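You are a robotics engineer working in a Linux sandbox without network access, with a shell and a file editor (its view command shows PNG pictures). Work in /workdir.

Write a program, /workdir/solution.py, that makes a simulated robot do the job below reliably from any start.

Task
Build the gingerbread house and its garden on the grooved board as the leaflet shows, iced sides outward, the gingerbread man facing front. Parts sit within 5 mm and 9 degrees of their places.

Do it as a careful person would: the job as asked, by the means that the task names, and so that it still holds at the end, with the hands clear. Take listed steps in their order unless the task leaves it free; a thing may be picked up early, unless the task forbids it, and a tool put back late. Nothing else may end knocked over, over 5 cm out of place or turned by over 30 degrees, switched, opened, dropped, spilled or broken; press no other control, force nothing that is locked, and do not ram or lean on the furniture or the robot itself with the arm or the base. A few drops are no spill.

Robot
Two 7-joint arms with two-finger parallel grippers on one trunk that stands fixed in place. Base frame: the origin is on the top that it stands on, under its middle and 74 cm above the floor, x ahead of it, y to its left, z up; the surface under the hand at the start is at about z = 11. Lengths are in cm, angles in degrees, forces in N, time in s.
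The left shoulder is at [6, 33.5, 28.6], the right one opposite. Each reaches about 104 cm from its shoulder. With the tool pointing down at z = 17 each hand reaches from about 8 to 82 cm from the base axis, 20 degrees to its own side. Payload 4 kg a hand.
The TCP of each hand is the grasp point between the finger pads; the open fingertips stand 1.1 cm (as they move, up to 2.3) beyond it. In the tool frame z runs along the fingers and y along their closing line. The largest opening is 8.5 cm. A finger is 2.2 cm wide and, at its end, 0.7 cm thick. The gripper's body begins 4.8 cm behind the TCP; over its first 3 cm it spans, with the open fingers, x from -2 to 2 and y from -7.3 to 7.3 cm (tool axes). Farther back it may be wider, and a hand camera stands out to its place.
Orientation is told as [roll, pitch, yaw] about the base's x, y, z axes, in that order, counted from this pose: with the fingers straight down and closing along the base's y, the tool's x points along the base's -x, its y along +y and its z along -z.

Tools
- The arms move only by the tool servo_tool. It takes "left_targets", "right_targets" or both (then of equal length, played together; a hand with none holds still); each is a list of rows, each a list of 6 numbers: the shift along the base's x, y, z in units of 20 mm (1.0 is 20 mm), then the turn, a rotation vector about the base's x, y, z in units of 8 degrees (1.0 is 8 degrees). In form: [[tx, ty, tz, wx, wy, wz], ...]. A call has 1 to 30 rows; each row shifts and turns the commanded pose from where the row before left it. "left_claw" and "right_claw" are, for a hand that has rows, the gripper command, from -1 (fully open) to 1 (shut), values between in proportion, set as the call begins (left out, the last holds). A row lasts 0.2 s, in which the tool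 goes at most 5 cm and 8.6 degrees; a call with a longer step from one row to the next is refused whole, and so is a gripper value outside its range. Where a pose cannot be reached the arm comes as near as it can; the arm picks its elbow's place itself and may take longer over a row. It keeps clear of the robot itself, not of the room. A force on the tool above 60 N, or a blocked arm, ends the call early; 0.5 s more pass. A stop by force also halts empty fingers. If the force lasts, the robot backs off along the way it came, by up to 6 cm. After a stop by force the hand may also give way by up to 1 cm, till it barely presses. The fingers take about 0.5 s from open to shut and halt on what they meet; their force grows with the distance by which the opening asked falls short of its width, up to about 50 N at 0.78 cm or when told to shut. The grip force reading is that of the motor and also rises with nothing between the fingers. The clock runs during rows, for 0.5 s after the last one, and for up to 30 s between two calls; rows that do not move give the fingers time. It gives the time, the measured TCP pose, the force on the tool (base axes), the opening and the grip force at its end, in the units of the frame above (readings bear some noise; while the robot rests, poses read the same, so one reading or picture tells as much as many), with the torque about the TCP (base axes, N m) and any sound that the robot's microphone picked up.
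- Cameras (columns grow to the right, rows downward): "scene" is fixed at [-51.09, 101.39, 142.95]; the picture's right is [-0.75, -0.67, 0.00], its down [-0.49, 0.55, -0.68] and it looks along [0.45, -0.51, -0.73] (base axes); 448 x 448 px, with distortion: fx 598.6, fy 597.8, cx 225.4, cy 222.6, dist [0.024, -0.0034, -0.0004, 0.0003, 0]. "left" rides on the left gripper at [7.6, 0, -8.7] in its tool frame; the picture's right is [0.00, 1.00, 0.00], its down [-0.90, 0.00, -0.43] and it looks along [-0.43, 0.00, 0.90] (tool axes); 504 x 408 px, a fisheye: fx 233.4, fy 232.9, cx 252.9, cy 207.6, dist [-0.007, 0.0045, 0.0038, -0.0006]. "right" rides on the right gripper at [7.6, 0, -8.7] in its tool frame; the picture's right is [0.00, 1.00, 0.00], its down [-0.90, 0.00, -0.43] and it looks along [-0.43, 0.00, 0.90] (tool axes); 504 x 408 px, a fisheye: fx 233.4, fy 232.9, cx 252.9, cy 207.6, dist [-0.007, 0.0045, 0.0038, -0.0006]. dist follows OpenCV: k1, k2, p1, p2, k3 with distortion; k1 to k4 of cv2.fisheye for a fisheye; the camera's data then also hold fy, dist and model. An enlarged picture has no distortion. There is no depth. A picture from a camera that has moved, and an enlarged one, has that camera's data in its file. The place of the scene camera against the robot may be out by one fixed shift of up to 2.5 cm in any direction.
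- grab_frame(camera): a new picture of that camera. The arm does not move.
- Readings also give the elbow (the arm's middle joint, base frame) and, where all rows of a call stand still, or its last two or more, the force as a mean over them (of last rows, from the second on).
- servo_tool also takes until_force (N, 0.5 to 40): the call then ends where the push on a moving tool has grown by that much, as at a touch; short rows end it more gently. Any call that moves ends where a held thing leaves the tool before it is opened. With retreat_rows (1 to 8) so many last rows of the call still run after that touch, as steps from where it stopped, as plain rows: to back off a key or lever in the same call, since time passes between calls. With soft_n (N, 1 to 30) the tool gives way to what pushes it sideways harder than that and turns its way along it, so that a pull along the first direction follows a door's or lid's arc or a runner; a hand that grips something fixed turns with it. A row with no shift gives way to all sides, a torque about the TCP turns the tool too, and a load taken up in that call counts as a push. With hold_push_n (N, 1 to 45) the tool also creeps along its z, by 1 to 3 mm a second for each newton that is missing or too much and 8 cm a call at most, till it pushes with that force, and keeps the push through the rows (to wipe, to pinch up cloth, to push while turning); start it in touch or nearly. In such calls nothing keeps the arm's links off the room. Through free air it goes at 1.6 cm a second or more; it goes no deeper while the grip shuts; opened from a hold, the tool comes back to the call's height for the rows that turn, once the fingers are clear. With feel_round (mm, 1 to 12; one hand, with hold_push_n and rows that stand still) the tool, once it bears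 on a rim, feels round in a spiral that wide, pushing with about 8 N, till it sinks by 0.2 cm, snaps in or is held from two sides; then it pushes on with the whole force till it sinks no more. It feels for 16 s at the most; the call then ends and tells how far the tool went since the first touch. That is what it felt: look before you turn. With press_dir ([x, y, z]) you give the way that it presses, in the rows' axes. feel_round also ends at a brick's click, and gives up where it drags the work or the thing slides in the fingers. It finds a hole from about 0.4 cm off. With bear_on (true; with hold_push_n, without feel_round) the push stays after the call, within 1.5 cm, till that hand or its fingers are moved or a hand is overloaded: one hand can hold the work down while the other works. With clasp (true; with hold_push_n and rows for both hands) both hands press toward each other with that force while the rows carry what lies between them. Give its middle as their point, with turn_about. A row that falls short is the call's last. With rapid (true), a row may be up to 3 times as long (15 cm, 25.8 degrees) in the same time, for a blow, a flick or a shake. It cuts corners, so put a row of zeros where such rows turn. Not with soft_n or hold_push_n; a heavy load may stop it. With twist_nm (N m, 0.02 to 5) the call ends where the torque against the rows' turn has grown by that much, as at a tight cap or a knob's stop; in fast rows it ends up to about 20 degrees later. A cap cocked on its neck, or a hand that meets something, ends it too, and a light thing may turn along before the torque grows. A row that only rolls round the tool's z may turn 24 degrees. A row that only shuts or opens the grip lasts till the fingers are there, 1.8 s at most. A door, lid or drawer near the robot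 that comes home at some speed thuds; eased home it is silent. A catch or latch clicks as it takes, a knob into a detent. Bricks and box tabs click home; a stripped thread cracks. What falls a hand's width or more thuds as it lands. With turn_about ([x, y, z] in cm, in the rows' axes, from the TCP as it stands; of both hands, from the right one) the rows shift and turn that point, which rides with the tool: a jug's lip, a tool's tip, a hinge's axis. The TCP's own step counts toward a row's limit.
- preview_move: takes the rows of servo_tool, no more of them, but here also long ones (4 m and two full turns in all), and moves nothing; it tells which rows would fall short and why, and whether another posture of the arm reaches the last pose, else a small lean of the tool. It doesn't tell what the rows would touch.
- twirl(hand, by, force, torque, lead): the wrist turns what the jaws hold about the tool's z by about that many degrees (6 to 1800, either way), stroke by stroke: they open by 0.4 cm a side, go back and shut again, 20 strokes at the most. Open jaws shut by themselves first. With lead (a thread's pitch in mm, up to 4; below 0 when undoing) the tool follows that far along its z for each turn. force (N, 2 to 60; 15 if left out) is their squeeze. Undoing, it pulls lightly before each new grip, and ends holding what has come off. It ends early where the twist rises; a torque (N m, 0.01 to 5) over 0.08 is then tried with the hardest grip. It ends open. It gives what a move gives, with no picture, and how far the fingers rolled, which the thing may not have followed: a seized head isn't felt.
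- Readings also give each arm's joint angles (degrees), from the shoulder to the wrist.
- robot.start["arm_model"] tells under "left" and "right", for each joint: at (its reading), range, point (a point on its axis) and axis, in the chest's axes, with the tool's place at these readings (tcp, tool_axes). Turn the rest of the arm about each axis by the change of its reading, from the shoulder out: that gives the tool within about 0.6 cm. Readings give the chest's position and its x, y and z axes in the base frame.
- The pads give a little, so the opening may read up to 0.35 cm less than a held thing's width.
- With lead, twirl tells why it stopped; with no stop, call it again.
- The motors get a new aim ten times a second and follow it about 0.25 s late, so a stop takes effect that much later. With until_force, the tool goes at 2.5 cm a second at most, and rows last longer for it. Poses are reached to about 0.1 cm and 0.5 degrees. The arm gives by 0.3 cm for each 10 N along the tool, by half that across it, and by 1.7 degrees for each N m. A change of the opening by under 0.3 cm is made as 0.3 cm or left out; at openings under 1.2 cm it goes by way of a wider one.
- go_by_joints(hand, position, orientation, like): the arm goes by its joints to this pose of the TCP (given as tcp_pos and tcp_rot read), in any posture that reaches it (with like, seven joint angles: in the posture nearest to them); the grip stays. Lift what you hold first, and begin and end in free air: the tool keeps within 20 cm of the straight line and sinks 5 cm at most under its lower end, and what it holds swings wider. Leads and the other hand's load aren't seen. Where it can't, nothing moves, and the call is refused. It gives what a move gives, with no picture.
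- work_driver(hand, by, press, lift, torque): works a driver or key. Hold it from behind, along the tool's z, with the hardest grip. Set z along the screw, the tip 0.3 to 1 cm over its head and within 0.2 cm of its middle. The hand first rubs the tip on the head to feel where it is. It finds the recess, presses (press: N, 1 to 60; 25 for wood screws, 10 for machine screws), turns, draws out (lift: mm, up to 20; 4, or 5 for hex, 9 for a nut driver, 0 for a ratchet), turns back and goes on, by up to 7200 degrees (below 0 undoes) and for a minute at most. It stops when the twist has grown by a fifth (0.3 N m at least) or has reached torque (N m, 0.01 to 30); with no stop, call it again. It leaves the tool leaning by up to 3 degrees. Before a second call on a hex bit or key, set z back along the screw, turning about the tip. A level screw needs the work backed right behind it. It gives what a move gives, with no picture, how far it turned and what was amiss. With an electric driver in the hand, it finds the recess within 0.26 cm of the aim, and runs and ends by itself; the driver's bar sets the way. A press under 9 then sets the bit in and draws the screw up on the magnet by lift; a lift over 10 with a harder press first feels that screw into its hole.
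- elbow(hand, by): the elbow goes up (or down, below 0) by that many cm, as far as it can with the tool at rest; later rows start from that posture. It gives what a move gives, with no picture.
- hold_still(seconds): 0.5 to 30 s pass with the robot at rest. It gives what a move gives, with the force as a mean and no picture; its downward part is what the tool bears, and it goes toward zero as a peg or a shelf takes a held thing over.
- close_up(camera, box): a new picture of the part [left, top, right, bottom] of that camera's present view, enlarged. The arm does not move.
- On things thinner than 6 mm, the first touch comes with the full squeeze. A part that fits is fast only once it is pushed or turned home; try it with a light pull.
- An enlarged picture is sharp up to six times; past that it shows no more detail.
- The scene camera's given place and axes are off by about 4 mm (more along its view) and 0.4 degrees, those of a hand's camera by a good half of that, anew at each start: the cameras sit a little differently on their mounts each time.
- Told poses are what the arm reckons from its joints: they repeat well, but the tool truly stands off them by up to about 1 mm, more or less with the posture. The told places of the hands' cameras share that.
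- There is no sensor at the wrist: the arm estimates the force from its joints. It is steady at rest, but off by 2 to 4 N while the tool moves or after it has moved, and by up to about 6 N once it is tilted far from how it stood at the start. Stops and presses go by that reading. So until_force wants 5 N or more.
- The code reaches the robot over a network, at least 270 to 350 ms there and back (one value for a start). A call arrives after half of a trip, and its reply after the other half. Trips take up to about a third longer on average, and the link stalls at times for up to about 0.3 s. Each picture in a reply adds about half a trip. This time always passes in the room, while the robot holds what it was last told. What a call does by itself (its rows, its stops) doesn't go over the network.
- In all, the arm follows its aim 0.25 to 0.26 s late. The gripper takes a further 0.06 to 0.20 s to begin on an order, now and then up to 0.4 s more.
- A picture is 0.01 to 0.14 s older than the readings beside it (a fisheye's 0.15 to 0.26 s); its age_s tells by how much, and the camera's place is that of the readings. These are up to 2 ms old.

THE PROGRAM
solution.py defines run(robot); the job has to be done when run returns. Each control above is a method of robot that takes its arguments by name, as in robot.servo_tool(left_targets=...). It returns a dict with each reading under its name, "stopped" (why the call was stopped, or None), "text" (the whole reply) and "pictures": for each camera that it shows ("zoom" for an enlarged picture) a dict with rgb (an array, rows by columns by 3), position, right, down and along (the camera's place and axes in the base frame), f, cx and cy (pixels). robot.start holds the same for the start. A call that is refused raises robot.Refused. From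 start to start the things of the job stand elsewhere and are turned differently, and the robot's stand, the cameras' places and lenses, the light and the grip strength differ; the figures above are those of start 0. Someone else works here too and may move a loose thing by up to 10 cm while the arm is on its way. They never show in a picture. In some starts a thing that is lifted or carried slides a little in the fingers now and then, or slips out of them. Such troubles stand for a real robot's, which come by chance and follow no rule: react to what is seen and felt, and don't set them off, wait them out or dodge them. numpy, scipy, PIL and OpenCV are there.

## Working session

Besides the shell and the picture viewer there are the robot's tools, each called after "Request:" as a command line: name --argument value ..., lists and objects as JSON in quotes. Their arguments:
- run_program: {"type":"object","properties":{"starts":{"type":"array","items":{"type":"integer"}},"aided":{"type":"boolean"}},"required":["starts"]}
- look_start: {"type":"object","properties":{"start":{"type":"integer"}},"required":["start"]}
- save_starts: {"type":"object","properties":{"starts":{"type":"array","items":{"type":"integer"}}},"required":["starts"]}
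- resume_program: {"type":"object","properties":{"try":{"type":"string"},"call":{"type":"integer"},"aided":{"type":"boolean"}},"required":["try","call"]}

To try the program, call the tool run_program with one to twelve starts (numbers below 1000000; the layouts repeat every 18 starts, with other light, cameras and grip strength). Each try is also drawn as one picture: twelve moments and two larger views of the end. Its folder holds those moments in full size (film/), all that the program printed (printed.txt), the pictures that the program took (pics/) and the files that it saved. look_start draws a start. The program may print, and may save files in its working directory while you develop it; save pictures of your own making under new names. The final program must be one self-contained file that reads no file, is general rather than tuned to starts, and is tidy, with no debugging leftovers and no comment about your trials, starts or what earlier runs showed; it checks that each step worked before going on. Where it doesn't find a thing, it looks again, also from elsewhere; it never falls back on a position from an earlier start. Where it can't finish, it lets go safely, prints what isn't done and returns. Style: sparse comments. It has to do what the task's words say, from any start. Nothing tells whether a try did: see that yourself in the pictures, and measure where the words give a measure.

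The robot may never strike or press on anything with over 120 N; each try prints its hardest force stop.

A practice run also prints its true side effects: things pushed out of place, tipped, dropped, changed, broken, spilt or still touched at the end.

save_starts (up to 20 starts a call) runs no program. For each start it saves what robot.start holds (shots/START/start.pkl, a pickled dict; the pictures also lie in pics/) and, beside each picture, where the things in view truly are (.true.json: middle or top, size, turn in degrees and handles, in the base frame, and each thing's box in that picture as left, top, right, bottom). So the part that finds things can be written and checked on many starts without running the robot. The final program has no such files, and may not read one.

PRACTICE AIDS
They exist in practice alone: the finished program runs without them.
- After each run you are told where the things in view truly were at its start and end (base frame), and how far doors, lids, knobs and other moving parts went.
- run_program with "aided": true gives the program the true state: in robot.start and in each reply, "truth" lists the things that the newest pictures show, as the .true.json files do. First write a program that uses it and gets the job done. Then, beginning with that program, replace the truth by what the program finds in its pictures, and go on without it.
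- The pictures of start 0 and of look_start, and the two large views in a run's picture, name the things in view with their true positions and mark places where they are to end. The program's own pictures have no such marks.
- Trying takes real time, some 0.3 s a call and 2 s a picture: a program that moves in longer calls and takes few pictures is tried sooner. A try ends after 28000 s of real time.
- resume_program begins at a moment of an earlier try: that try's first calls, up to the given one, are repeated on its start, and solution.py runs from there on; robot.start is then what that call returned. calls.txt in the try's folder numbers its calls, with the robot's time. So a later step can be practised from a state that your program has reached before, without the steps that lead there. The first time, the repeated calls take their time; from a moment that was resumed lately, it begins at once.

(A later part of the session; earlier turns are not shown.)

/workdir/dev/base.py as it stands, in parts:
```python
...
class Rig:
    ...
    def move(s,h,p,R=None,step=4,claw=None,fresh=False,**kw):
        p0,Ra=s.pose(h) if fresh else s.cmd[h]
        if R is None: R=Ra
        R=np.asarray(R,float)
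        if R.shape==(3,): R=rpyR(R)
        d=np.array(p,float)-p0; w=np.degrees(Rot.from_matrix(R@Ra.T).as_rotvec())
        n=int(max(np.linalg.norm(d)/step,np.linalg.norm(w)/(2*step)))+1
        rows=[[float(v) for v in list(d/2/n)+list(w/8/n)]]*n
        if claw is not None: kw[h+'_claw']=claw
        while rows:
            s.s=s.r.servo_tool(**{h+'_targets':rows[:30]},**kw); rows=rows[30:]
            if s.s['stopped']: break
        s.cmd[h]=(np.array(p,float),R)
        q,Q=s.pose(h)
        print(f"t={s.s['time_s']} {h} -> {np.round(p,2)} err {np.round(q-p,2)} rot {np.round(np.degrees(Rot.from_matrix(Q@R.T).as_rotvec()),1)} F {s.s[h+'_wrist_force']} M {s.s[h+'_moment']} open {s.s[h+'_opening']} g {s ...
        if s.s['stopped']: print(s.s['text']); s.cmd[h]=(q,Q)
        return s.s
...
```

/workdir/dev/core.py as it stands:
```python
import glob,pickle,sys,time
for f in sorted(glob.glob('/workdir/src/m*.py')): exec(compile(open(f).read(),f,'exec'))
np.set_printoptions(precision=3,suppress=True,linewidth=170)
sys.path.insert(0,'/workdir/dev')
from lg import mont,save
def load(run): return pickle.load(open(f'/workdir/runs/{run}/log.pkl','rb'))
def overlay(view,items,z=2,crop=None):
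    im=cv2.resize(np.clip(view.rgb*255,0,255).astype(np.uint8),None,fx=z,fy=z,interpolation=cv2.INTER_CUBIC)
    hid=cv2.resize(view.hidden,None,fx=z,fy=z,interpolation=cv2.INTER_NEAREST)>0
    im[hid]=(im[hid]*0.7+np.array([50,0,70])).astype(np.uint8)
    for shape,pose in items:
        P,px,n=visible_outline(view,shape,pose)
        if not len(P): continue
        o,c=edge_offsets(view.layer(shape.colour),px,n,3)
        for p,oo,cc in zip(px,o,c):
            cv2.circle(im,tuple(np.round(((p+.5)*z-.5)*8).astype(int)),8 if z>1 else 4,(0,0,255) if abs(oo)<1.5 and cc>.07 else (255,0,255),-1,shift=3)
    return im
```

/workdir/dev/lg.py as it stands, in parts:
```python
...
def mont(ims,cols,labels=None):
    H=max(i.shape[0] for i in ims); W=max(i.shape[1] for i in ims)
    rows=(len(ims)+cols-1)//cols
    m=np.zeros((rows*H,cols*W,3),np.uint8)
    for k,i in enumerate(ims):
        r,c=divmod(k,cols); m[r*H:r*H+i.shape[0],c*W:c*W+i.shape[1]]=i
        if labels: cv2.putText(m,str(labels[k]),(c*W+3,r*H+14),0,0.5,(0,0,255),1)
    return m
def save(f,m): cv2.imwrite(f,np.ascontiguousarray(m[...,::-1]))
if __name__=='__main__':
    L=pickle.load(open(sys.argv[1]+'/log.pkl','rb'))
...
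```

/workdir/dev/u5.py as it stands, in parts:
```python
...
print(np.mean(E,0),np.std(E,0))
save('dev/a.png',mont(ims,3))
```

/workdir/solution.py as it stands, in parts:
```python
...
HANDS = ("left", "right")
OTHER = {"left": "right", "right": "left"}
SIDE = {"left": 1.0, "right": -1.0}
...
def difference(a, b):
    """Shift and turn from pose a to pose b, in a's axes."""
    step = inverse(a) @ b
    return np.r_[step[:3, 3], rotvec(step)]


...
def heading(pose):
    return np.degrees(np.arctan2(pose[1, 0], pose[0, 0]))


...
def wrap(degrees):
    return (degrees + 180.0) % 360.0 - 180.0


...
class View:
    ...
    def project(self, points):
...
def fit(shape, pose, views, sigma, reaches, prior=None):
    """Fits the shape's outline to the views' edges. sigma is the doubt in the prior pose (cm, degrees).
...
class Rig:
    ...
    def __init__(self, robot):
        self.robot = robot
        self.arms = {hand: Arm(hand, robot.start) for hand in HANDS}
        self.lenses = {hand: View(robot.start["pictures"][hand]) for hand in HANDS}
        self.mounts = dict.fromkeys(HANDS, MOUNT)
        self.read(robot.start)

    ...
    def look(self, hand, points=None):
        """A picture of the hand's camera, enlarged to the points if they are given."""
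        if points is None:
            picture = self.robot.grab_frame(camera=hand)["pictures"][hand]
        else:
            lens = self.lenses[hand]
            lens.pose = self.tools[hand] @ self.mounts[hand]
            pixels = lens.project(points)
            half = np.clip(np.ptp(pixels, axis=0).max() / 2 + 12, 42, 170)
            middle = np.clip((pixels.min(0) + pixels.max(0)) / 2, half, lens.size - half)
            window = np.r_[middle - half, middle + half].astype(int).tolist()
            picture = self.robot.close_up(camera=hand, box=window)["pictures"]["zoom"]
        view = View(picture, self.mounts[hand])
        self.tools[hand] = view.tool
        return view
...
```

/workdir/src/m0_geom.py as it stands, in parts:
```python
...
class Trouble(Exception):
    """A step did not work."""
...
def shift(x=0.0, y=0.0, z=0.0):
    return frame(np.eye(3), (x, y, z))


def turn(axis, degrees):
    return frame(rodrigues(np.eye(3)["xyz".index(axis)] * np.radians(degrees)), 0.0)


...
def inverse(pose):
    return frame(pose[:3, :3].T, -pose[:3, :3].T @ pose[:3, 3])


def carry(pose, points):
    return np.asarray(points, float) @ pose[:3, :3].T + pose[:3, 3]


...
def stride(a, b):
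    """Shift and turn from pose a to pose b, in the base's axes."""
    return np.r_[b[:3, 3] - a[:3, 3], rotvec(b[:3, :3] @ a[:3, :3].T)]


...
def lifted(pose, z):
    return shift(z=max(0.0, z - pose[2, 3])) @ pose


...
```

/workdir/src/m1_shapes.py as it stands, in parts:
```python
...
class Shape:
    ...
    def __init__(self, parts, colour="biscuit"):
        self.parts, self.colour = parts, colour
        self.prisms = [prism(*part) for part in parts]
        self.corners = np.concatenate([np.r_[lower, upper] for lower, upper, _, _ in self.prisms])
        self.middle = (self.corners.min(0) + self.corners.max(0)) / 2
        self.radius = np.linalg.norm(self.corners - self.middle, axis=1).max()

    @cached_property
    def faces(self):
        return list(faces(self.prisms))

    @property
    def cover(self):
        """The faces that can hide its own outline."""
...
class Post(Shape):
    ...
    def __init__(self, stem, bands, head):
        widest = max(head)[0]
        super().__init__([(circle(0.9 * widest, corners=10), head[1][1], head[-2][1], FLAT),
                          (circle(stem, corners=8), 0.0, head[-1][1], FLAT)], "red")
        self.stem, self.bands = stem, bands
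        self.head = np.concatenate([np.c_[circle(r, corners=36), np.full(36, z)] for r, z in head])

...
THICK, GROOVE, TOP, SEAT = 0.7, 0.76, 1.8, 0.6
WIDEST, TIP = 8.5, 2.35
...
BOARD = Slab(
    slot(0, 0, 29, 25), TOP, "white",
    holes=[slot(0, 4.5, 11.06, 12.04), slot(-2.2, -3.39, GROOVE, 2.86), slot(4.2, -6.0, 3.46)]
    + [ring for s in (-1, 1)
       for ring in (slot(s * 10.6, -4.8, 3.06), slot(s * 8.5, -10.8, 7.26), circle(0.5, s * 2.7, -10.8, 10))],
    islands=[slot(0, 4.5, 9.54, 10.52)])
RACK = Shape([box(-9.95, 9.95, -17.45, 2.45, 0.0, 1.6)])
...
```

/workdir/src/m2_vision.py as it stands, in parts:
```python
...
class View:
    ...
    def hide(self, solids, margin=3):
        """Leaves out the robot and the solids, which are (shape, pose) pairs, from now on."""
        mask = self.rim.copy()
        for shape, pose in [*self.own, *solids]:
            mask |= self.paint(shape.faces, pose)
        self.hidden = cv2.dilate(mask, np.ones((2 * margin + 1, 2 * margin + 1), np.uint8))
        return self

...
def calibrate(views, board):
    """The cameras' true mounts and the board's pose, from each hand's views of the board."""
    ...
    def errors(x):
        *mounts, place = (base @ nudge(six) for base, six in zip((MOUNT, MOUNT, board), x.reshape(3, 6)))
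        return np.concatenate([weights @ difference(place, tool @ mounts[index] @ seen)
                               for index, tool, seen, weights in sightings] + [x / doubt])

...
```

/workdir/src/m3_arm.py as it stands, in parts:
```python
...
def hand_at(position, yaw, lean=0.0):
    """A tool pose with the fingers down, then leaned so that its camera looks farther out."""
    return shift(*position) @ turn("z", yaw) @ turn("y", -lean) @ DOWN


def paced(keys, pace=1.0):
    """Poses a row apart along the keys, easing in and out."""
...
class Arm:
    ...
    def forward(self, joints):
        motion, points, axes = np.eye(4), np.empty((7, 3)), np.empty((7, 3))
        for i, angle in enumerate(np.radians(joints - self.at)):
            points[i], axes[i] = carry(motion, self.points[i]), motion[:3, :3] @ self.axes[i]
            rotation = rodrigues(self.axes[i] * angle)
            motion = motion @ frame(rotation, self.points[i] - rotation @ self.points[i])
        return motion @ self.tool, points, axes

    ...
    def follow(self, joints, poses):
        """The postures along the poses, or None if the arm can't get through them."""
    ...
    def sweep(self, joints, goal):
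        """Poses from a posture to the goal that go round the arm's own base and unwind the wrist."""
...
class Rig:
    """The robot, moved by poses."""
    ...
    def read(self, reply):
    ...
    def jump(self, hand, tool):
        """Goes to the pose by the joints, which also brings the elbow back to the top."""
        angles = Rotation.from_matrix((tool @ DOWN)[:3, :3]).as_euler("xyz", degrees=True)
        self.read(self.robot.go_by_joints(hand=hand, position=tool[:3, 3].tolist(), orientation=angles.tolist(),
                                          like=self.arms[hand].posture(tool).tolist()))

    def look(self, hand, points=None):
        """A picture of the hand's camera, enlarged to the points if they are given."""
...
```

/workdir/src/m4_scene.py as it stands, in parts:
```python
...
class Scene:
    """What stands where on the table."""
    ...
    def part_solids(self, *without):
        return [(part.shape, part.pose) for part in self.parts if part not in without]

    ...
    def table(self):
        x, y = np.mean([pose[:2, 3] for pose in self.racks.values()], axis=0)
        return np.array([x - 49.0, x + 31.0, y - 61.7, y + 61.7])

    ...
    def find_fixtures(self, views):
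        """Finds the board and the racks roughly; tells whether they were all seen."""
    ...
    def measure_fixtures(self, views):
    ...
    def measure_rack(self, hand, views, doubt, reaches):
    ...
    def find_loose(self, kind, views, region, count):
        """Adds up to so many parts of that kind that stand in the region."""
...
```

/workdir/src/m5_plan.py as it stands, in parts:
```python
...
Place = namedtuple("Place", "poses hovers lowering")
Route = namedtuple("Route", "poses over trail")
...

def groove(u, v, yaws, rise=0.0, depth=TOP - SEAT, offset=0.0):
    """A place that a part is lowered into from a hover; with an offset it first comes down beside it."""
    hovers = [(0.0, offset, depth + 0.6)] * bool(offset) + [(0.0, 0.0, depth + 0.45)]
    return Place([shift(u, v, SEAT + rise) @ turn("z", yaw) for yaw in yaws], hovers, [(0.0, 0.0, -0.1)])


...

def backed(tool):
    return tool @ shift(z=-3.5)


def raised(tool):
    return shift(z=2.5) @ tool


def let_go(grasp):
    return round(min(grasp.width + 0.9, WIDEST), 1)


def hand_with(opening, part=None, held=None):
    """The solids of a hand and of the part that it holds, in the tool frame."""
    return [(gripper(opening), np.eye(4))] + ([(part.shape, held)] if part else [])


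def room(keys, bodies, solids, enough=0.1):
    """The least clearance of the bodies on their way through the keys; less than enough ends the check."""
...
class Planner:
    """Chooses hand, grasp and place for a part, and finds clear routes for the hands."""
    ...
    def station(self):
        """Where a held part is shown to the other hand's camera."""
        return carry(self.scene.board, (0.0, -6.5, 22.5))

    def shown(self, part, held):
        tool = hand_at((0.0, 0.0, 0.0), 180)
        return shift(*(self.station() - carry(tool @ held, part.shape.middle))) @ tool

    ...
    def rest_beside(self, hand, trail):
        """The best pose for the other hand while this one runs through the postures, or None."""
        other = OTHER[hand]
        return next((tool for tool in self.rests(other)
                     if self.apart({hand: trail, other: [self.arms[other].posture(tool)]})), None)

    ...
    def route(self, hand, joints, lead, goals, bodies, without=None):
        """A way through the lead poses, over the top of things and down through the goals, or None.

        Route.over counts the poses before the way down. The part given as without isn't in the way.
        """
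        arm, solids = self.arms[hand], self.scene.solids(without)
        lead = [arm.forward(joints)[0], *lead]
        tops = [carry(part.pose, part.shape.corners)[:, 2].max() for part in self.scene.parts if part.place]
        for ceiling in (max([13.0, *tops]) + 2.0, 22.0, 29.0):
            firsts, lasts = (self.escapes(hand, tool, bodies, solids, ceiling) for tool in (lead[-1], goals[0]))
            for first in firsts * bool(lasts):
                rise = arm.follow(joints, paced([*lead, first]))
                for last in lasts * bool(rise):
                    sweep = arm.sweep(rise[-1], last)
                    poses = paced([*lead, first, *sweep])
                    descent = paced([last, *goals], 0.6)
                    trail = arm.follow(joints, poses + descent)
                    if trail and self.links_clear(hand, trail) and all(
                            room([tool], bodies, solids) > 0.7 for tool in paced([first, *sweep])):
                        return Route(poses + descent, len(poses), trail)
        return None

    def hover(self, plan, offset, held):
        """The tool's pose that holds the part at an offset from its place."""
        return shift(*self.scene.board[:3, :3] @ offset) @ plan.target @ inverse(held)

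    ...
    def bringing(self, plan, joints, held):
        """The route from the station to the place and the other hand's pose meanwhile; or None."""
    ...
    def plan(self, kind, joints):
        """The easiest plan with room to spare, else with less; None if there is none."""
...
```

```bash
cd /workdir; python3 - <<'EOF'
s=open('src/m5_plan.py').read()
a=s.index('def groove('); b=s.index('def backed(')
s=s[:a]+'''def groove(u, v, yaws, rise=0.0, depth=TOP - SEAT):
    """A place that a part is lowered into from a hover. Offsets from it are in the board's axes."""
    poses = [shift(u, v, SEAT + rise) @ turn("z", yaw) for yaw in yaws]
    return Place(poses, [(0.0, 0.0, depth + 0.45)], [(0.0, 0.0, 0.05)])


def wall_groove(side):
    """A wall goes in clear of the back gable and then slides up to it."""
    return groove(side * 5.15, 4.5, [side * 90])._replace(
        hovers=[(0.0, -0.35, 1.65)], lowering=[(0.0, -0.35, 0.15), (0.0, 0.1, 0.1)])


def slope(side):
    pose = shift(side * 3.49, 4.5, SEAT + 9.59) @ turn("y", side * 39.85)
    up, out = -side * pose[:3, 0], pose[:3, 2]
    return Place([pose, pose @ turn("z", 180)], [0.5 * up + 1.2 * out], [0.45 * up + 0.05 * out, 0.05 * up])


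PLACES = {
    "plain gable": [groove(0.0, 10.14, [180])],
    "wall": [wall_groove(-1), wall_groove(1)],
    "doorway gable": [groove(0.0, -1.14, [0])._replace(hovers=[(0.0, -0.35, 1.8), (0.0, 0.0, 1.65)])],
    "door": [groove(-2.2, -3.39, [-90, 90])],
    "roof": [slope(-1), slope(1)],
    "chimney": [groove(0.0, 7.5, [0, 180], rise=12.0, depth=0.6)],
    "lower tree": [groove(side * 10.6, -4.8, [0, 180]) for side in (-1, 1)],
    "upper tree": [groove(side * 10.6, -4.8, [-90, 90], rise=1.3, depth=6.5) for side in (-1, 1)],
    "man": [groove(4.2, -6.0, [0])],
    "fence": [groove(side * 8.5, -10.8, [0, 180]) for side in (-1, 1)],
    "post": [groove(side * 2.7, -10.8, range(0, 360, 30)) for side in (-1, 1)],
}


'''+s[b:]
s=s.replace('''        lead = [arm.forward(joints)[0], *lead]
''','''        lead = [arm.forward(joints)[0], *lead]
        opening, closing = (paced(keys, 0.35) if keys[1:] else [] for keys in (lead, goals))
''')
s=s.replace('''rise = arm.follow(joints, paced([*lead, first]))''','''rise = arm.follow(joints, opening + paced([lead[-1], first]))''')
s=s.replace('''                    poses = paced([*lead, first, *sweep])
                    descent = paced([last, *goals], 0.6)
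''','''                    poses = opening + paced([lead[-1], first, *sweep])
                    descent = paced([last, goals[0]], 0.8) * (last is not goals[0]) + closing
''')
open('src/m5_plan.py','w').write(s)
s=open('src/m1_shapes.py').read()
s=s.replace('''        self.radius = np.linalg.norm(self.corners - self.middle, axis=1).max()

''','''        self.radius = np.linalg.norm(self.corners - self.middle, axis=1).max()
        self.marks = self.corners

    def miss(self, a, b):
        """How far the solid's points are apart at most between two poses."""
        return np.linalg.norm(carry(a, self.marks) - carry(b, self.marks), axis=1).max()

''')
s=s.replace('''        self.stem, self.bands = stem, bands
''','''        self.stem, self.bands, self.marks = stem, bands, np.outer([0.0, head[-1][1]], [0.0, 0.0, 1.0])
''')
open('src/m1_shapes.py','w').write(s)
EOF
cat > src/m6_job.py <<'EOF'


# ---------------------------------------------------------------- the job

def report(*words):
    pass


class Builder:
    def __init__(self, robot):
        self.rig = Rig(robot)
        self.scene = Scene(self.rig.arms)
        self.planner = Planner(self.rig.arms, self.scene)
        self.errors = {}

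    def move(self, paths, openings=None, **options):
        self.rig.move(paths, openings, **options)
        if self.rig.stopped:
            raise Trouble(self.rig.stopped)

    def travel(self, hand, route, rest, openings=None):
        """Takes a hand along its route and the other one to its rest, together where there is room."""
        rig, other, routes = self.rig, OTHER[hand], {hand: route}
        if np.abs(stride(rig.tools[other], rest)).max() > 0.3:
            routes[other] = self.planner.route(other, rig.joints[other], [], [rest], hand_with(WIDEST))
            if routes[other] is None:
                raise Trouble("no way for the free hand")
        standing = {each: [rig.joints[each]] for each in HANDS}
        trails = standing | {each: routes[each].trail for each in routes}
        for turns in ([HANDS], [[other], [hand]], [[hand], [other]]):
            stages, steps = [], dict(standing)
            for movers in turns:
                stages.append(steps | {each: trails[each] for each in movers})
                steps = {each: trail[-1:] for each, trail in stages[-1].items()}
            if all(map(self.planner.apart, stages)):
                for movers in turns:
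                    paths = {each: routes[each].poses for each in movers if each in routes}
                    if paths:
                        self.move(paths, {each: gap for each, gap in (openings or {}).items() if each in paths}, rest=1)
                return
        raise Trouble("the arms are in each other's way")

    def get_ready(self):
        """Brings both hands in over the table, from wherever they start."""
        rig, paths = self.rig, {}
        for hand, arm in rig.arms.items():
            joints, keys = rig.joints[hand].copy(), [rig.tools[hand]]
            x, y = keys[0][:2, 3] - arm.shoulder[:2]
            outward = SIDE[hand] * np.degrees(np.arctan2(y, x))
            if outward > 25.0:
                for index, by in [(1, -np.clip(joints[1], -10.0, 10.0))] * 4 + [(0, outward - 15.0)] * 4:
                    joints[index] += by / 4
                    keys.append(arm.forward(joints)[0])
            paths[hand] = paced(keys + [lifted(keys[-1], 38.0)], 0.6)
        rig.move(paths)
        for hand in sorted(HANDS, key=lambda each: SIDE[each] * rig.tools[each][1, 3]):
            rig.jump(hand, hand_at((42.0, SIDE[hand] * 19.0, 38.0), 180))

    def survey(self):
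        rig, scene = self.rig, self.scene
        views = {hand: [rig.look(hand)] for hand in HANDS}
        if not scene.find_fixtures([views[hand][0] for hand in HANDS]):
            raise Trouble("the board and the racks are not in view")
        for outward, z, yaw, lean in ((2.0, 32.0, 90, 0), (0.0, 30.0, 270, 12)):
            paths = {}
            for hand, side in SIDE.items():
                goal = hand_at(scene.racks[hand][:3, 3] + [-7.0, side * outward, z], side * yaw, lean)
                paths[hand] = paced([rig.tools[hand], *rig.arms[hand].sweep(rig.joints[hand], goal)])
            self.move(paths, rest=1)
            for hand in HANDS:
                views[hand].append(rig.look(hand))
        rig.mounts, scene.board = calibrate(views, scene.board)
        for hand in HANDS:
            for view in views[hand]:
                view.pose = view.tool @ rig.mounts[hand]
        views = views["left"] + views["right"]
        scene.measure_fixtures(views)
        for kind, count in LOOSE.items():
            scene.find_loose(kind, views, scene.table() + [1, -1, 1, -1], count)

    def find_again(self, hand, part):
        """Measures a part's pose from just above it; tells whether it is still about where it was."""
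        view, before = self.rig.look(hand), part.pose
        if part.rack:
            self.scene.measure_rack(part.rack, [view], [0.3, 0.3, 0.03, 0.1, 0.1, 1.0], [0.5, 0.3, 0.2])
        else:
            self.scene.parts.remove(part)
            region = np.repeat(before[:2, 3], 2) + [-13, 13, -13, 13]
            found = self.scene.find_loose(part.kind, [view], region, 1)
            if not found:
                return False
            part.pose = min((found[0].pose @ turn("z", yaw) for yaw in (0, 180)),
                            key=lambda pose: part.shape.miss(pose, before))
            self.scene.parts[-1] = part
        report("again", part, before)
        return part.shape.miss(part.pose, before) < 1.0

    def grip(self, hand, grasp):
        """Closes the fingers just enough to hold a biscuit without crushing it."""
        for less in (0.0, 0.06, 0.12, 0.18):
            self.move({}, {hand: grasp.ask - less}, rest=2)
            report("grip", hand, grasp)
            if self.rig.squeeze[hand] > 2.0:
                return
            if grasp.width == THICK:
                break
            self.move({}, {hand: grasp.wide}, rest=1)
        raise Trouble("nothing between the fingers")

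    def fetch(self, kind):
        """Picks up a part of that kind and brings it to the station."""
        rig, planner = self.rig, self.planner
        for _ in range(4):
            chosen = planner.plan(kind, rig.joints)
            if chosen is None:
                raise Trouble("no way to reach it")
            plan, (there, _, rest) = chosen
            hand, part, grasp = plan[:3]
            report("plan", plan)
            above = Route(there.poses[:there.over], there.over, there.trail[:there.over + 1])
            self.travel(hand, above, rest, {hand: 0.0, OTHER[hand]: WIDEST})
            if self.find_again(hand, part):
                break
        else:
            raise Trouble("it is not where it was seen")
        tool, held = part.pose @ grasp.pose, inverse(grasp.pose)
        self.move({hand: paced([rig.tools[hand], backed(tool)], 0.8) + paced([backed(tool), tool], 0.35)},
                  {hand: grasp.wide})
        self.grip(hand, grasp)
        part.rack = None
        self.show(plan, held, [raised(tool)])
        return plan

    def show(self, plan, held, lead):
        hand, part, grasp = plan[:3]
        route = self.planner.route(hand, self.rig.joints[hand], lead, [self.planner.shown(part, held)],
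                                   hand_with(grasp.width, part, held), part)
        rest = self.planner.rest_beside(hand, route.trail) if route else None
        if rest is None:
            raise Trouble("no way to the station")
        self.travel(hand, route, rest)
        rest = self.planner.rest_beside(hand, route.trail[-1:])
        self.travel(hand, Route([], 0, route.trail[-1:]), rest)

    def register(self, hand, view, carried):
        """Measures the error of the hand's told pose against the board."""
        view.hide(self.scene.robot + self.scene.part_solids())
        seen = fit(BOARD, self.scene.board, [view], [0.15, 0.15, 0.15, 0.25, 0.25, 0.25], [0.5, 0.3, 0.15])
        error = self.scene.board @ inverse(seen.pose) if seen.found > 40 and seen.share > 0.5 else np.eye(4)
        self.errors[hand] = (view.tool, error)
        report("register", hand, view, seen)

    def watch(self, hand, part, held):
        """Both cameras' views of a part by a hand, and that hand's true pose."""
        rig, scene, other = self.rig, self.scene, OTHER[hand]
        own = rig.look(hand)
        part.pose = part.pose if held is None else own.tool @ held
        self.register(hand, own, part)
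        if other not in self.errors or np.abs(stride(self.errors[other][0], rig.tools[other])).max() > 0.03:
            self.register(other, rig.look(other, carry(scene.board, BOARD.corners)), part)
        margin = np.concatenate([1.2 * np.eye(3), -1.2 * np.eye(3)])
        side = rig.look(other, (carry(part.pose, part.shape.corners)[:, None] + margin).reshape(-1, 3))
        behind = scene.part_solids(part) + [(RACK, pose) for pose in scene.racks.values()]
        for each, view in ((hand, own), (other, side)):
            view.pose = self.errors[each][1] @ view.pose
            view.hide(behind)
        return [own, side], self.errors[hand][1] @ own.tool

    def inspect(self, plan, held):
        """Measures how the part lies in the fingers."""
        views, tool = self.watch(plan.hand, plan.part, held)
        seen = fit(plan.part.shape, tool @ held, views, [0.5, 0.5, 0.5, 5, 5, 5], [1.0, 0.6, 0.35, 0.2, 0.12])
        report("inspect", plan, views, seen, tool @ held)
        if seen.share < 0.4:
            raise Trouble("the part is not seen in the fingers")
        return inverse(tool) @ seen.pose

    def steer(self, plan, offset, held):
        """Brings the part to an offset from its place, by the last measure of the hand's error."""
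        hand, shape = plan.hand, plan.part.shape
        goal = inverse(self.errors[hand][1]) @ self.planner.hover(plan, offset, held)
        for _ in range(3):
            if shape.miss(self.rig.tools[hand] @ held, goal @ held) < 0.05:
                break
            self.move({hand: paced([self.rig.tools[hand], goal], 0.2)}, rest=1)
            report("steer", plan, goal, held)

    def place(self, plan):
        rig, planner = self.rig, self.planner
        hand, part, grasp, place, target = plan
        held = self.inspect(plan, inverse(grasp.pose))
        way = planner.bringing(plan, rig.joints[hand], held)
        if way is None:
            raise Trouble("no way to its place")
        self.travel(hand, *way)
        for offset in place.hovers:
            if offset is not place.hovers[0]:
                self.steer(plan, offset, held)
            views, tool = self.watch(hand, part, held)
            seen = fit(part.shape, tool @ held, views, [0.1, 0.1, 0.1, 0.7, 0.7, 0.7], [0.4, 0.25, 0.15, 0.1])
            report("hover", plan, views, seen, tool @ held)
            held = inverse(tool) @ seen.pose
            self.steer(plan, offset, held)
        keys = [inverse(self.errors[hand][1]) @ planner.hover(plan, offset, held) for offset in place.lowering]
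        rig.move({hand: paced([rig.tools[hand], *keys], 0.1)}, until_force=8.0)
        report("lowered", plan, keys[-1], held)
        views, tool = self.watch(hand, part, held)
        seen = fit(part.shape, tool @ held, views, [0.3, 0.3, 0.3, 3, 3, 3], [0.6, 0.3, 0.15], floor=TOP + 0.15)
        report("seated", plan, views, seen, target)
        tool = rig.tools[hand]
        self.move({hand: [tool, tool] + paced([tool, backed(tool)], 0.35)}, {hand: let_go(grasp)})
        part.pose, part.place = target, place
        views, _ = self.watch(hand, part, None)
        seen = fit(part.shape, target, views, [0.3, 0.3, 0.3, 3, 3, 3], [0.6, 0.3, 0.15], floor=TOP + 0.15)
        report("released", plan, views, seen, target)

    def build(self):
        for kind, places in PLACES.items():
            for _ in places:
                self.place(self.fetch(kind))


def run(robot):
    builder = Builder(robot)
    try:
        builder.get_ready()
        builder.survey()
        builder.build()
    except Trouble as trouble:
        print("Not finished:", trouble)
EOF
python3 - <<'EOF'
import pickle
L=pickle.load(open('/workdir/runs/010_start7/log.pkl','rb'))
print(L[2]['truth'][:3]); print({k:v for k,v in L[2]['pic'].items() if k!='rgb'})
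EOF
ls runs/010_start7 runs/010_start7/pics; cat runs/010_start7/calls.txt; cat runs/010_start7/pics/004_left.json; df -h /workdir | tail -1; du -sh runs
```

```text
[{'name': 'grooved board', 'centre': [21.3, -6.1, 0.9], 'size': [29.0, 25.0, 1.8], 'yaw': -89.0, 'tilt': 0, 'foot_top_z': [0.0, 1.8]}, {'name': 'doorway gable', 'centre': [28.5, 23.5, 6.7], 'size': [15.6, 0.7, 12.5], 'yaw': -90.0, 'tilt': 0, 'foot_top_z': [0.4, 12.9]}, {'name': 'plain gable', 'centre': [28.5, -31.5, 6.7], 'size': [15.6, 0.7, 12.5], 'yaw': -90.0, 'tilt': 0, 'foot_top_z': [0.4, 12.9]}]
{'position': array([21.51, 17.93, 40.62]), 'right': array([-1.0e+00,  9.0e-04, -2.9e-03]), 'down': array([-5.000e-04,  9.003e-01,  4.353e-01]), 'along': array([ 0.003 ,  0.4353, -0.9003]), 'f': 233.4, 'cx': 252.9, 'cy': 207.6, 'fy': 232.9, 'dist': array([-0.007 ,  0.0045,  0.0038, -0.0006]), 'model': 'fisheye', 'age_s': 0.24}
runs/010_start7:
calls.txt
film
film.png
log.pkl
pics
printed.txt
solution.py

runs/010_start7/pics:
000_left.json
000_left.png
000_right.json
000_right.png
000_scene.json
000_scene.png
006_left.json
006_left.png
007_right.json
007_right.png
009_left.json
009_left.png
011_right.json
011_right.png
014_left.json
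014_left.png
015_right.json
015_right.png
1 2.9 s servo_tool
2 11.9 s go_by_joints
3 18.8 s go_by_joints
4 19.1 s grab_frame
5 19.6 s grab_frame
6 23.5 s servo_tool
7 23.9 s grab_frame
8 24.4 s grab_frame
9 30.4 s servo_tool
10 30.8 s grab_frame
11 31.3 s grab_frame
/dev/vda        252G  1.9G   80G   3% /
439M	runscat: runs/010_start7/pics/004_left.json: No such file or directory
```

```bash
cd /workdir; cat > dev/wrap.py <<'EOF'


# ================= development wrapper
import pickle as _pk, time as _tm, traceback as _tb
LIMIT = 99
_log, _notes, _snaps, _B = [], [], [], [None]
class _Done(Exception): pass
class _Rec:
    def __init__(s, robot): s._r, s.start, s.Refused = robot, robot.start, robot.Refused
    def __getattr__(s, name):
        def call(**k):
            try: r = getattr(s._r, name)(**k)
            except s._r.Refused as e:
                _log.append((name, k, dict(refused=str(e)))); raise
            q = dict(r); q['pictures'] = {c: {a: b for a, b in p.items() if a != 'rgb'} for c, p in r.get('pictures', {}).items()}
            _log.append((name, k, q)); return r
        return call
def _f(v, n=2): return '(' + ' '.join(f'{x:.{n}f}' for x in np.ravel(v)) + ')'
def _d(a, b):
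    d = difference(a, b); return _f(d[:3]) + _f(np.degrees(d[3:]), 1)
def _truth(shape, pose):
    for n, k, r in _log[::-1]:
        if r.get('truth'):
            c = carry(pose, shape.middle); t = min(r['truth'], key=lambda t: np.linalg.norm(c - t['centre']))
            return f" T {t['name'][:9]}{_f(_B[0].scene.board[:3,:3].T @ (t['centre'] - c), 2)} y{wrap(t['yaw']-heading(pose)):.0f} t{t['tilt']}" if np.linalg.norm(c - t['centre']) < 3 else ''
    return ''
def _force(h): return _f(next(r for n, k, r in _log[::-1] if h + '_wrist_force' in r)[h + '_wrist_force'], 1)
def report(tag, *a):
    b = _B[0]; rig = b.rig; s = ''
    if tag == 'plan':
        p = a[0]; s = f"== {p.part.kind} {p.hand} g{_f(p.grasp.pose[:3,3],1)} z{_f(p.grasp.pose[:3,2])} at {_f(p.part.pose[:2,3],0)} to {_f((inverse(b.scene.board)@p.target)[:2,3],1)} j{_f(rig.joints[p.hand],0)}"
    elif tag == 'again': s = _d(a[1], a[0].pose) + _truth(a[0].shape, a[0].pose)
    elif tag == 'grip': s = f"{rig.opening[a[0]]:.2f} {rig.squeeze[a[0]]:.1f}N F{_force(a[0])}"
    elif tag == 'register': s = f"{a[0]} {a[2].found}/{a[2].expected} {_d(b.scene.board, a[2].pose)}"
    elif tag in ('inspect', 'hover', 'seated', 'released', 'verify'):
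        p, views, seen, ref = a[:4]
        s = f"{seen.found}/{seen.expected} {_d(ref, seen.pose)} sd{_f(np.sqrt(np.diag(seen.covariance))[:3])}{_truth(p.part.shape, seen.pose)} g{rig.opening[p.hand]:.2f}/{rig.squeeze[p.hand]:.1f}"
    elif tag in ('steer', 'lowered'):
        p, goal, held = a; s = _d(goal @ held, rig.tools[p.hand] @ held) + f" F{_force(p.hand)} {rig.stopped or ''}"
    else: s = ' '.join(map(str, a))
    t = next((r['time_s'] for n, k, r in _log[::-1] if 'time_s' in r), 0)
    _notes.append(f'{len(_log)} {t:.0f}s {tag} {s}')
    if HOOK: HOOK(tag, *a)
HOOK = None
_init, _fetch, _run = Builder.__init__, Builder.fetch, run
def _init2(s, robot): _B[0] = s; _init(s, robot)
def _fetch2(s, kind):
    sc = s.scene
    if sum(p.place is not None for p in sc.parts) >= LIMIT: raise _Done()
    _snaps.append(dict(call=len(_log), board=sc.board, leaflet=sc.leaflet, racks=dict(sc.racks), mounts=s.rig.mounts, kind=kind,
        parts=[(p.kind, p.pose, p.rack, None if p.place is None else [x is p.place for x in PLACES[p.kind]].index(True)) for p in sc.parts]))
    return _fetch(s, kind)
Builder.__init__, Builder.fetch = _init2, _fetch2
def run(robot):
    try: _run(_Rec(robot))
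    except _Done: pass
    except Exception: print(_tb.format_exc()[-700:])
    finally:
        print('placed', sum(p.place is not None for p in _B[0].scene.parts))
        if not getattr(robot, 'replay', False):
            _pk.dump(dict(log=_log, snaps=_snaps, start={k: ({c: {a: b for a, b in p.items() if a != 'rgb'} for c, p in v.items()} if k == 'pictures' else v) for k, v in robot.start.items()}), open('log.pkl', 'wb'))
            open('notes.txt', 'w').write('\n'.join(_notes) + '\n')
EOF
cat > dev/mk.sh <<'EOF'
#!/bin/bash
cd /workdir; cat src/m*.py dev/wrap.py > solution.py; [ -n "$1" ] && echo "$1" >> solution.py; python3 -m py_compile solution.py && echo built; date
EOF
chmod +x dev/mk.sh; dev/mk.sh "LIMIT = 2"
cat > dev/replay.py <<'EOF'
import core
from core import *
import json,os
exec(compile(open('/workdir/dev/wrap.py').read(),'wrap','exec'),core.__dict__)
def rundir(run): return glob.glob(f'/workdir/runs/{run}' if '_' in run and run[0].isdigit() and 'start' in run else f'/workdir/runs/{run}*')[0]
class Stop(Exception): pass
class Replay:
    replay=True
    class Refused(Exception): pass
    def __init__(s,run,until=10**9):
        s.dir=rundir(run); d=pickle.load(open(s.dir+'/log.pkl','rb')); s.log,s.snaps,s.start=d['log'],d['snaps'],d['start']; s.i=0; s.until=until
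        files=sorted(f for f in os.listdir(s.dir+'/pics') if f.endswith('png') and not f.startswith('000')); files.sort(key=lambda f:int(f.split('_')[0]))
        s.files={}; k=0
        for i,(n,_,r) in enumerate(s.log):
            if n in('grab_frame','close_up') and 'refused' not in r: s.files[i]=files[k]; k+=1
        for c,p in s.start['pictures'].items(): p['rgb']=cv2.imread(f'{s.dir}/pics/000_{c}.png')[...,::-1]
    def reply(s,i):
        r=dict(s.log[i][2])
        if i in s.files: r['pictures']={c:dict(p,rgb=cv2.imread(f'{s.dir}/pics/{s.files[i]}')[...,::-1]) for c,p in r['pictures'].items()}
        return r
    def __getattr__(s,name):
        def call(**k):
            if s.i>=min(len(s.log),s.until): raise core._Done()
            if s.log[s.i][0]!=name: print('diverged at',s.i,name,s.log[s.i][0]); raise core._Done()
            s.i+=1; r=s.reply(s.i-1)
            if 'refused' in r: raise s.Refused(r['refused'])
            return r
        return call
def play(run,hook=None,until=10**9):
    core._log.clear(); core._notes.clear(); core.HOOK=hook; core.run(Replay(run,until)); return list(core._notes)
if __name__=='__main__':
    # replay.py run tags calls_from calls_to
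    run,tags=sys.argv[1],sys.argv[2].split(','); lo,hi=int(sys.argv[3]),int(sys.argv[4]); ims=[]; names=[]
    def hook(tag,*a):
        if tag in tags and len(core._log)>=lo:
            if tag=='register': items=[(a[1],BOARD,a[2].pose)]
            else: items=[(v,a[0].part.shape,a[2].pose) for v in a[1]]
            for v,sh,pose in items:
                im=overlay(v,[(sh,pose)],2); px=v.project(carry(pose,sh.corners))*2; c=(px.min(0)+px.max(0))/2; h=min(np.ptp(px,axis=0).max()/2+25,400)
                im=cv2.getRectSubPix(im,(int(2*h),int(2*h)),tuple(map(float,c))); ims.append(cv2.resize(im,(480,480),interpolation=cv2.INTER_AREA)); names.append(f'{len(core._log)} {tag}')
    n=play(run,hook,hi)
    if len(sys.argv)>5: print('\n'.join(x for x in n if int(x.split()[0])>=lo))
    if ims: save('dev/a.png',mont(ims,4,names))
EOF
cat dev/lg.py | head -20
```

```text
built
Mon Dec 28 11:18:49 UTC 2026
import sys,pickle,cv2,numpy as np
def mont(ims,cols,labels=None):
    H=max(i.shape[0] for i in ims); W=max(i.shape[1] for i in ims)
    rows=(len(ims)+cols-1)//cols
    m=np.zeros((rows*H,cols*W,3),np.uint8)
    for k,i in enumerate(ims):
        r,c=divmod(k,cols); m[r*H:r*H+i.shape[0],c*W:c*W+i.shape[1]]=i
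        if labels: cv2.putText(m,str(labels[k]),(c*W+3,r*H+14),0,0.5,(0,0,255),1)
    return m
def save(f,m): cv2.imwrite(f,np.ascontiguousarray(m[...,::-1]))
if __name__=='__main__':
    L=pickle.load(open(sys.argv[1]+'/log.pkl','rb'))
    if len(sys.argv)==2:
        for i,e in enumerate(L): print(i,e['tag'],e['pic']['rgb'].shape,e['pic']['f'])
    else:
        idx=eval(sys.argv[3]); rot=len(sys.argv)>5
        save(sys.argv[2],mont([L[i]['pic']['rgb'][::-1,::-1] if rot else L[i]['pic']['rgb'] for i in idx],int(sys.argv[4]),[f"{i} {L[i]['tag']}" for i in idx]))
```

Request:
run_program --starts '[0,3,11]' --aided true

```text
start 0: the program ran to its end; ended at 103 s after 58 calls; force stops 0; side effects: none; picture: runs/012_start0/film.png
truly, at the start (base frame, cm): grooved board middle [37.9, 1.7, 0.9], turned -91.0 degrees; doorway gable middle [43.5, 28.5, 6.7], turned -90.0 degrees; plain gable middle [43.5, -26.5, 6.7], turned -90.0 degrees; biscuit door middle [38.5, 21.7, 3.1], turned -90.0 degrees; gingerbread man middle [38.5, -20.3, 3.9], turned -90.0 degrees; window wall middle [38.5, 31.7, 4.1], turned -90.0 degrees; lower tree half middle [33.5, 23.9, 4.3], turned -90.0 degrees; upper tree half middle [33.5, 33.1, 4.4], turned -90.0 degrees; biscuit fence middle [28.5, 32.5, 2.5], turned -90.0 degrees; candy post middle [15.1, 23.5, 3.2], turned -112.0 degrees; window wall middle [38.5, -29.7, 4.1], turned -90.0 degrees; lower tree half middle [33.5, -21.9, 4.3], turned -90.0 degrees; upper tree half middle [33.5, -31.1, 4.4], turned -90.0 degrees; biscuit fence middle [28.5, -30.5, 2.5], turned -90.0 degrees; candy post middle [17.4, 8.3, 3.2], turned 29.0 degrees; roof panel middle [36.2, 48.7, 1.3], turned -36.0 degrees
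truly, at the end (base frame, cm): grooved board middle [37.9, 1.7, 0.9], turned -91.0 degrees; doorway gable middle [43.5, 28.5, 6.7], turned -90.0 degrees; plain gable middle [48.0, 1.5, 6.9], turned 89.0 degrees; biscuit door middle [38.5, 21.7, 3.1], turned -90.0 degrees; gingerbread man middle [38.5, -20.3, 3.9], turned -90.0 degrees; window wall middle [38.5, 31.7, 4.1], turned -90.0 degrees; lower tree half middle [33.5, 23.9, 4.3], turned -90.0 degrees; upper tree half middle [33.5, 33.1, 4.4], turned -90.0 degrees; biscuit fence middle [28.5, 32.5, 2.5], turned -90.0 degrees; candy post middle [15.1, 23.5, 3.2], turned -112.0 degrees; window wall middle [42.2, -3.5, 4.3], turned -1.0 degrees; lower tree half middle [33.5, -21.9, 4.3], turned -90.0 degrees; upper tree half middle [33.5, -31.1, 4.4], turned -90.0 degrees; biscuit fence middle [28.5, -30.5, 2.5], turned -90.0 degrees; candy post middle [17.4, 8.3, 3.2], turned 29.0 degrees; roof panel middle [36.2, 48.7, 1.3], turned -36.0 degrees
placed 2

start 3: the program ran to its end; ended at 100 s after 57 calls; force stops 0; side effects: none; picture: runs/012_start3/film.png
truly, at the start (base frame, cm): grooved board middle [33.6, 9.1, 0.9], turned -88.0 degrees; doorway gable middle [43.5, 38.5, 6.7], turned -90.0 degrees; plain gable middle [43.5, -16.5, 6.7], turned -90.0 degrees; biscuit door middle [38.5, 31.7, 3.1], turned -90.0 degrees; gingerbread man middle [38.5, -10.3, 3.9], turned -90.0 degrees; window wall middle [38.5, 41.7, 4.1], turned -90.0 degrees; lower tree half middle [33.5, 33.9, 4.3], turned -90.0 degrees; upper tree half middle [33.5, 43.1, 4.4], turned -90.0 degrees; biscuit fence middle [28.5, 42.5, 2.5], turned -90.0 degrees; candy post middle [45.9, 28.2, 3.2],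 turned -32.0 degrees; window wall middle [38.5, -19.7, 4.1], turned -90.0 degrees; lower tree half middle [33.5, -11.9, 4.3], turned -90.0 degrees; upper tree half middle [33.5, -21.1, 4.4], turned -90.0 degrees; biscuit fence middle [28.5, -20.5, 2.5], turned -90.0 degrees; candy post middle [55.7, -16.7, 3.2], turned -8.0 degrees; roof panel middle [33.7, 59.6, 1.3], turned 75.0 degrees
truly, at the end (base frame, cm): grooved board middle [33.6, 9.1, 0.9], turned -88.0 degrees; doorway gable middle [43.5, 38.5, 6.7], turned -90.0 degrees; plain gable middle [43.7, 9.5, 6.9], turned 92.0 degrees; biscuit door middle [38.5, 31.7, 3.1], turned -90.0 degrees; gingerbread man middle [38.5, -10.3, 3.9], turned -90.0 degrees; window wall middle [38.5, 41.7, 4.1], turned -90.0 degrees; lower tree half middle [33.5, 33.9, 4.3], turned -90.0 degrees; upper tree half middle [33.5, 43.1, 4.4], turned -90.0 degrees; biscuit fence middle [28.5, 42.5, 2.5], turned -90.0 degrees; candy post middle [45.9, 28.2, 3.2], turned -32.0 degrees; window wall middle [38.1, 4.1, 4.3], turned 2.0 degrees; lower tree half middle [33.5, -11.9, 4.3], turned -90.0 degrees; upper tree half middle [33.5, -21.1, 4.4], turned -90.0 degrees; biscuit fence middle [28.5, -20.5, 2.5], turned -90.0 degrees; candy post middle [55.7, -16.7, 3.2], turned -8.0 degrees; roof panel middle [33.7, 59.6, 1.3], turned 75.0 degrees
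placed 2

start 11: the program ran to its end; ended at 102 s after 59 calls; force stops 0; side effects: none; picture: runs/012_start11/film.png
truly, at the start (base frame, cm): grooved board middle [37.4, 6.7, 0.9], turned -97.0 degrees; doorway gable middle [43.5, 33.5, 6.7], turned -90.0 degrees; plain gable middle [43.5, -21.5, 6.7], turned -90.0 degrees; biscuit door middle [38.5, 26.7, 3.1], turned -90.0 degrees; gingerbread man middle [38.5, -15.3, 3.9], turned -90.0 degrees; window wall middle [38.5, 36.7, 4.1], turned -90.0 degrees; lower tree half middle [33.5, 28.9, 4.3], turned -90.0 degrees; upper tree half middle [33.5, 38.1, 4.4], turned -90.0 degrees; biscuit fence middle [28.5, 37.5, 2.5], turned -90.0 degrees; candy post middle [50.4, 37.4, 3.2], turned 50.0 degrees; window wall middle [38.5, -24.7, 4.1], turned -90.0 degrees; lower tree half middle [33.5, -16.9, 4.3], turned -90.0 degrees; upper tree half middle [33.5, -26.1, 4.4], turned -90.0 degrees; biscuit fence middle [28.5, -25.5, 2.5], turned -90.0 degrees; candy post middle [43.1, -34.5, 3.2], turned 72.0 degrees; roof panel middle [21.0, 53.2, 1.3], turned 104.0 degrees
truly, at the end (base frame, cm): grooved board middle [37.4, 6.7, 0.9], turned -97.0 degrees; doorway gable middle [43.5, 33.5, 6.7], turned -90.0 degrees; plain gable middle [47.5, 5.5, 6.9], turned 83.0 degrees; biscuit door middle [38.5, 26.7, 3.1], turned -90.0 degrees; gingerbread man middle [38.5, -15.3, 3.9], turned -90.0 degrees; window wall middle [38.5, 36.7, 4.1], turned -90.0 degrees; lower tree half middle [33.5, 28.9, 4.3], turned -90.0 degrees; upper tree half middle [33.5, 38.1, 4.4], turned -90.0 degrees; biscuit fence middle [28.5, 37.5, 2.5], turned -90.0 degrees; candy post middle [50.4, 37.4, 3.2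], turned 50.0 degrees; window wall middle [41.2, 1.0, 4.3], turned -7.0 degrees; lower tree half middle [33.5, -16.9, 4.3], turned -90.0 degrees; upper tree half middle [33.5, -26.1, 4.4], turned -90.0 degrees; biscuit fence middle [28.5, -25.5, 2.5], turned -90.0 degrees; candy post middle [43.1, -34.5, 3.2], turned 72.0 degrees; roof panel middle [21.0, 53.2, 1.3], turned 104.0 degrees
placed 2
```

```bash
cd /workdir; cat runs/012_start0/notes.txt; grep -v register runs/012_start11/notes.txt; python3 dev/replay.py 012_start0 inspect,hover,seated,released 0 100
```

```text
cat: runs/012_start0/notes.txt: No such file or directory
grep: runs/012_start11/notes.txt: No such file or directory
Traceback (most recent call last):
  File "/workdir/dev/replay.py", line 41, in <module>
    n=play(run,hook,hi)
  File "/workdir/dev/replay.py", line 30, in play
    core._log.clear(); core._notes.clear(); core.HOOK=hook; core.run(Replay(run,until)); return list(core._notes)
                                                                     ~~~~~~^^^^^^^^^^^
  File "/workdir/dev/replay.py", line 11, in __init__
    s.dir=rundir(run); d=pickle.load(open(s.dir+'/log.pkl','rb')); s.log,s.snaps,s.start=d['log'],d['snaps'],d['start']; s.i=0; s.until=until
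                                     ~~~~^^^^^^^^^^^^^^^^^^^^^^^
FileNotFoundError: [Errno 2] No such file or directory: '/workdir/runs/012_start0/log.pkl'
```

View /workdir/dev/a.png

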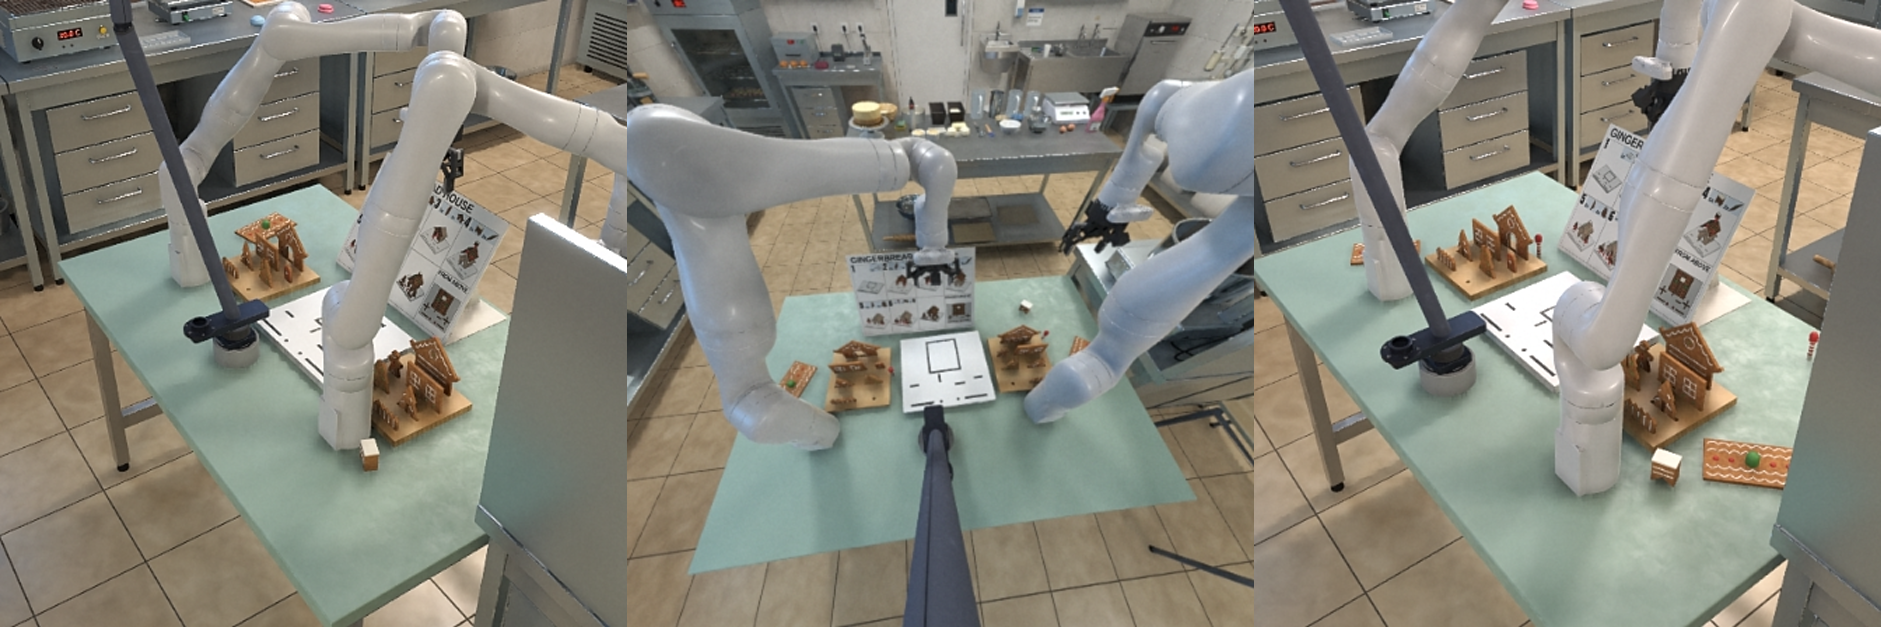

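```bash
cd /workdir; sed -i "s/if not getattr(robot, 'replay', False):/if type(robot).__name__ != 'Replay':/" dev/wrap.py; dev/mk.sh
```

```text
built
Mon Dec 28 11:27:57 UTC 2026
```

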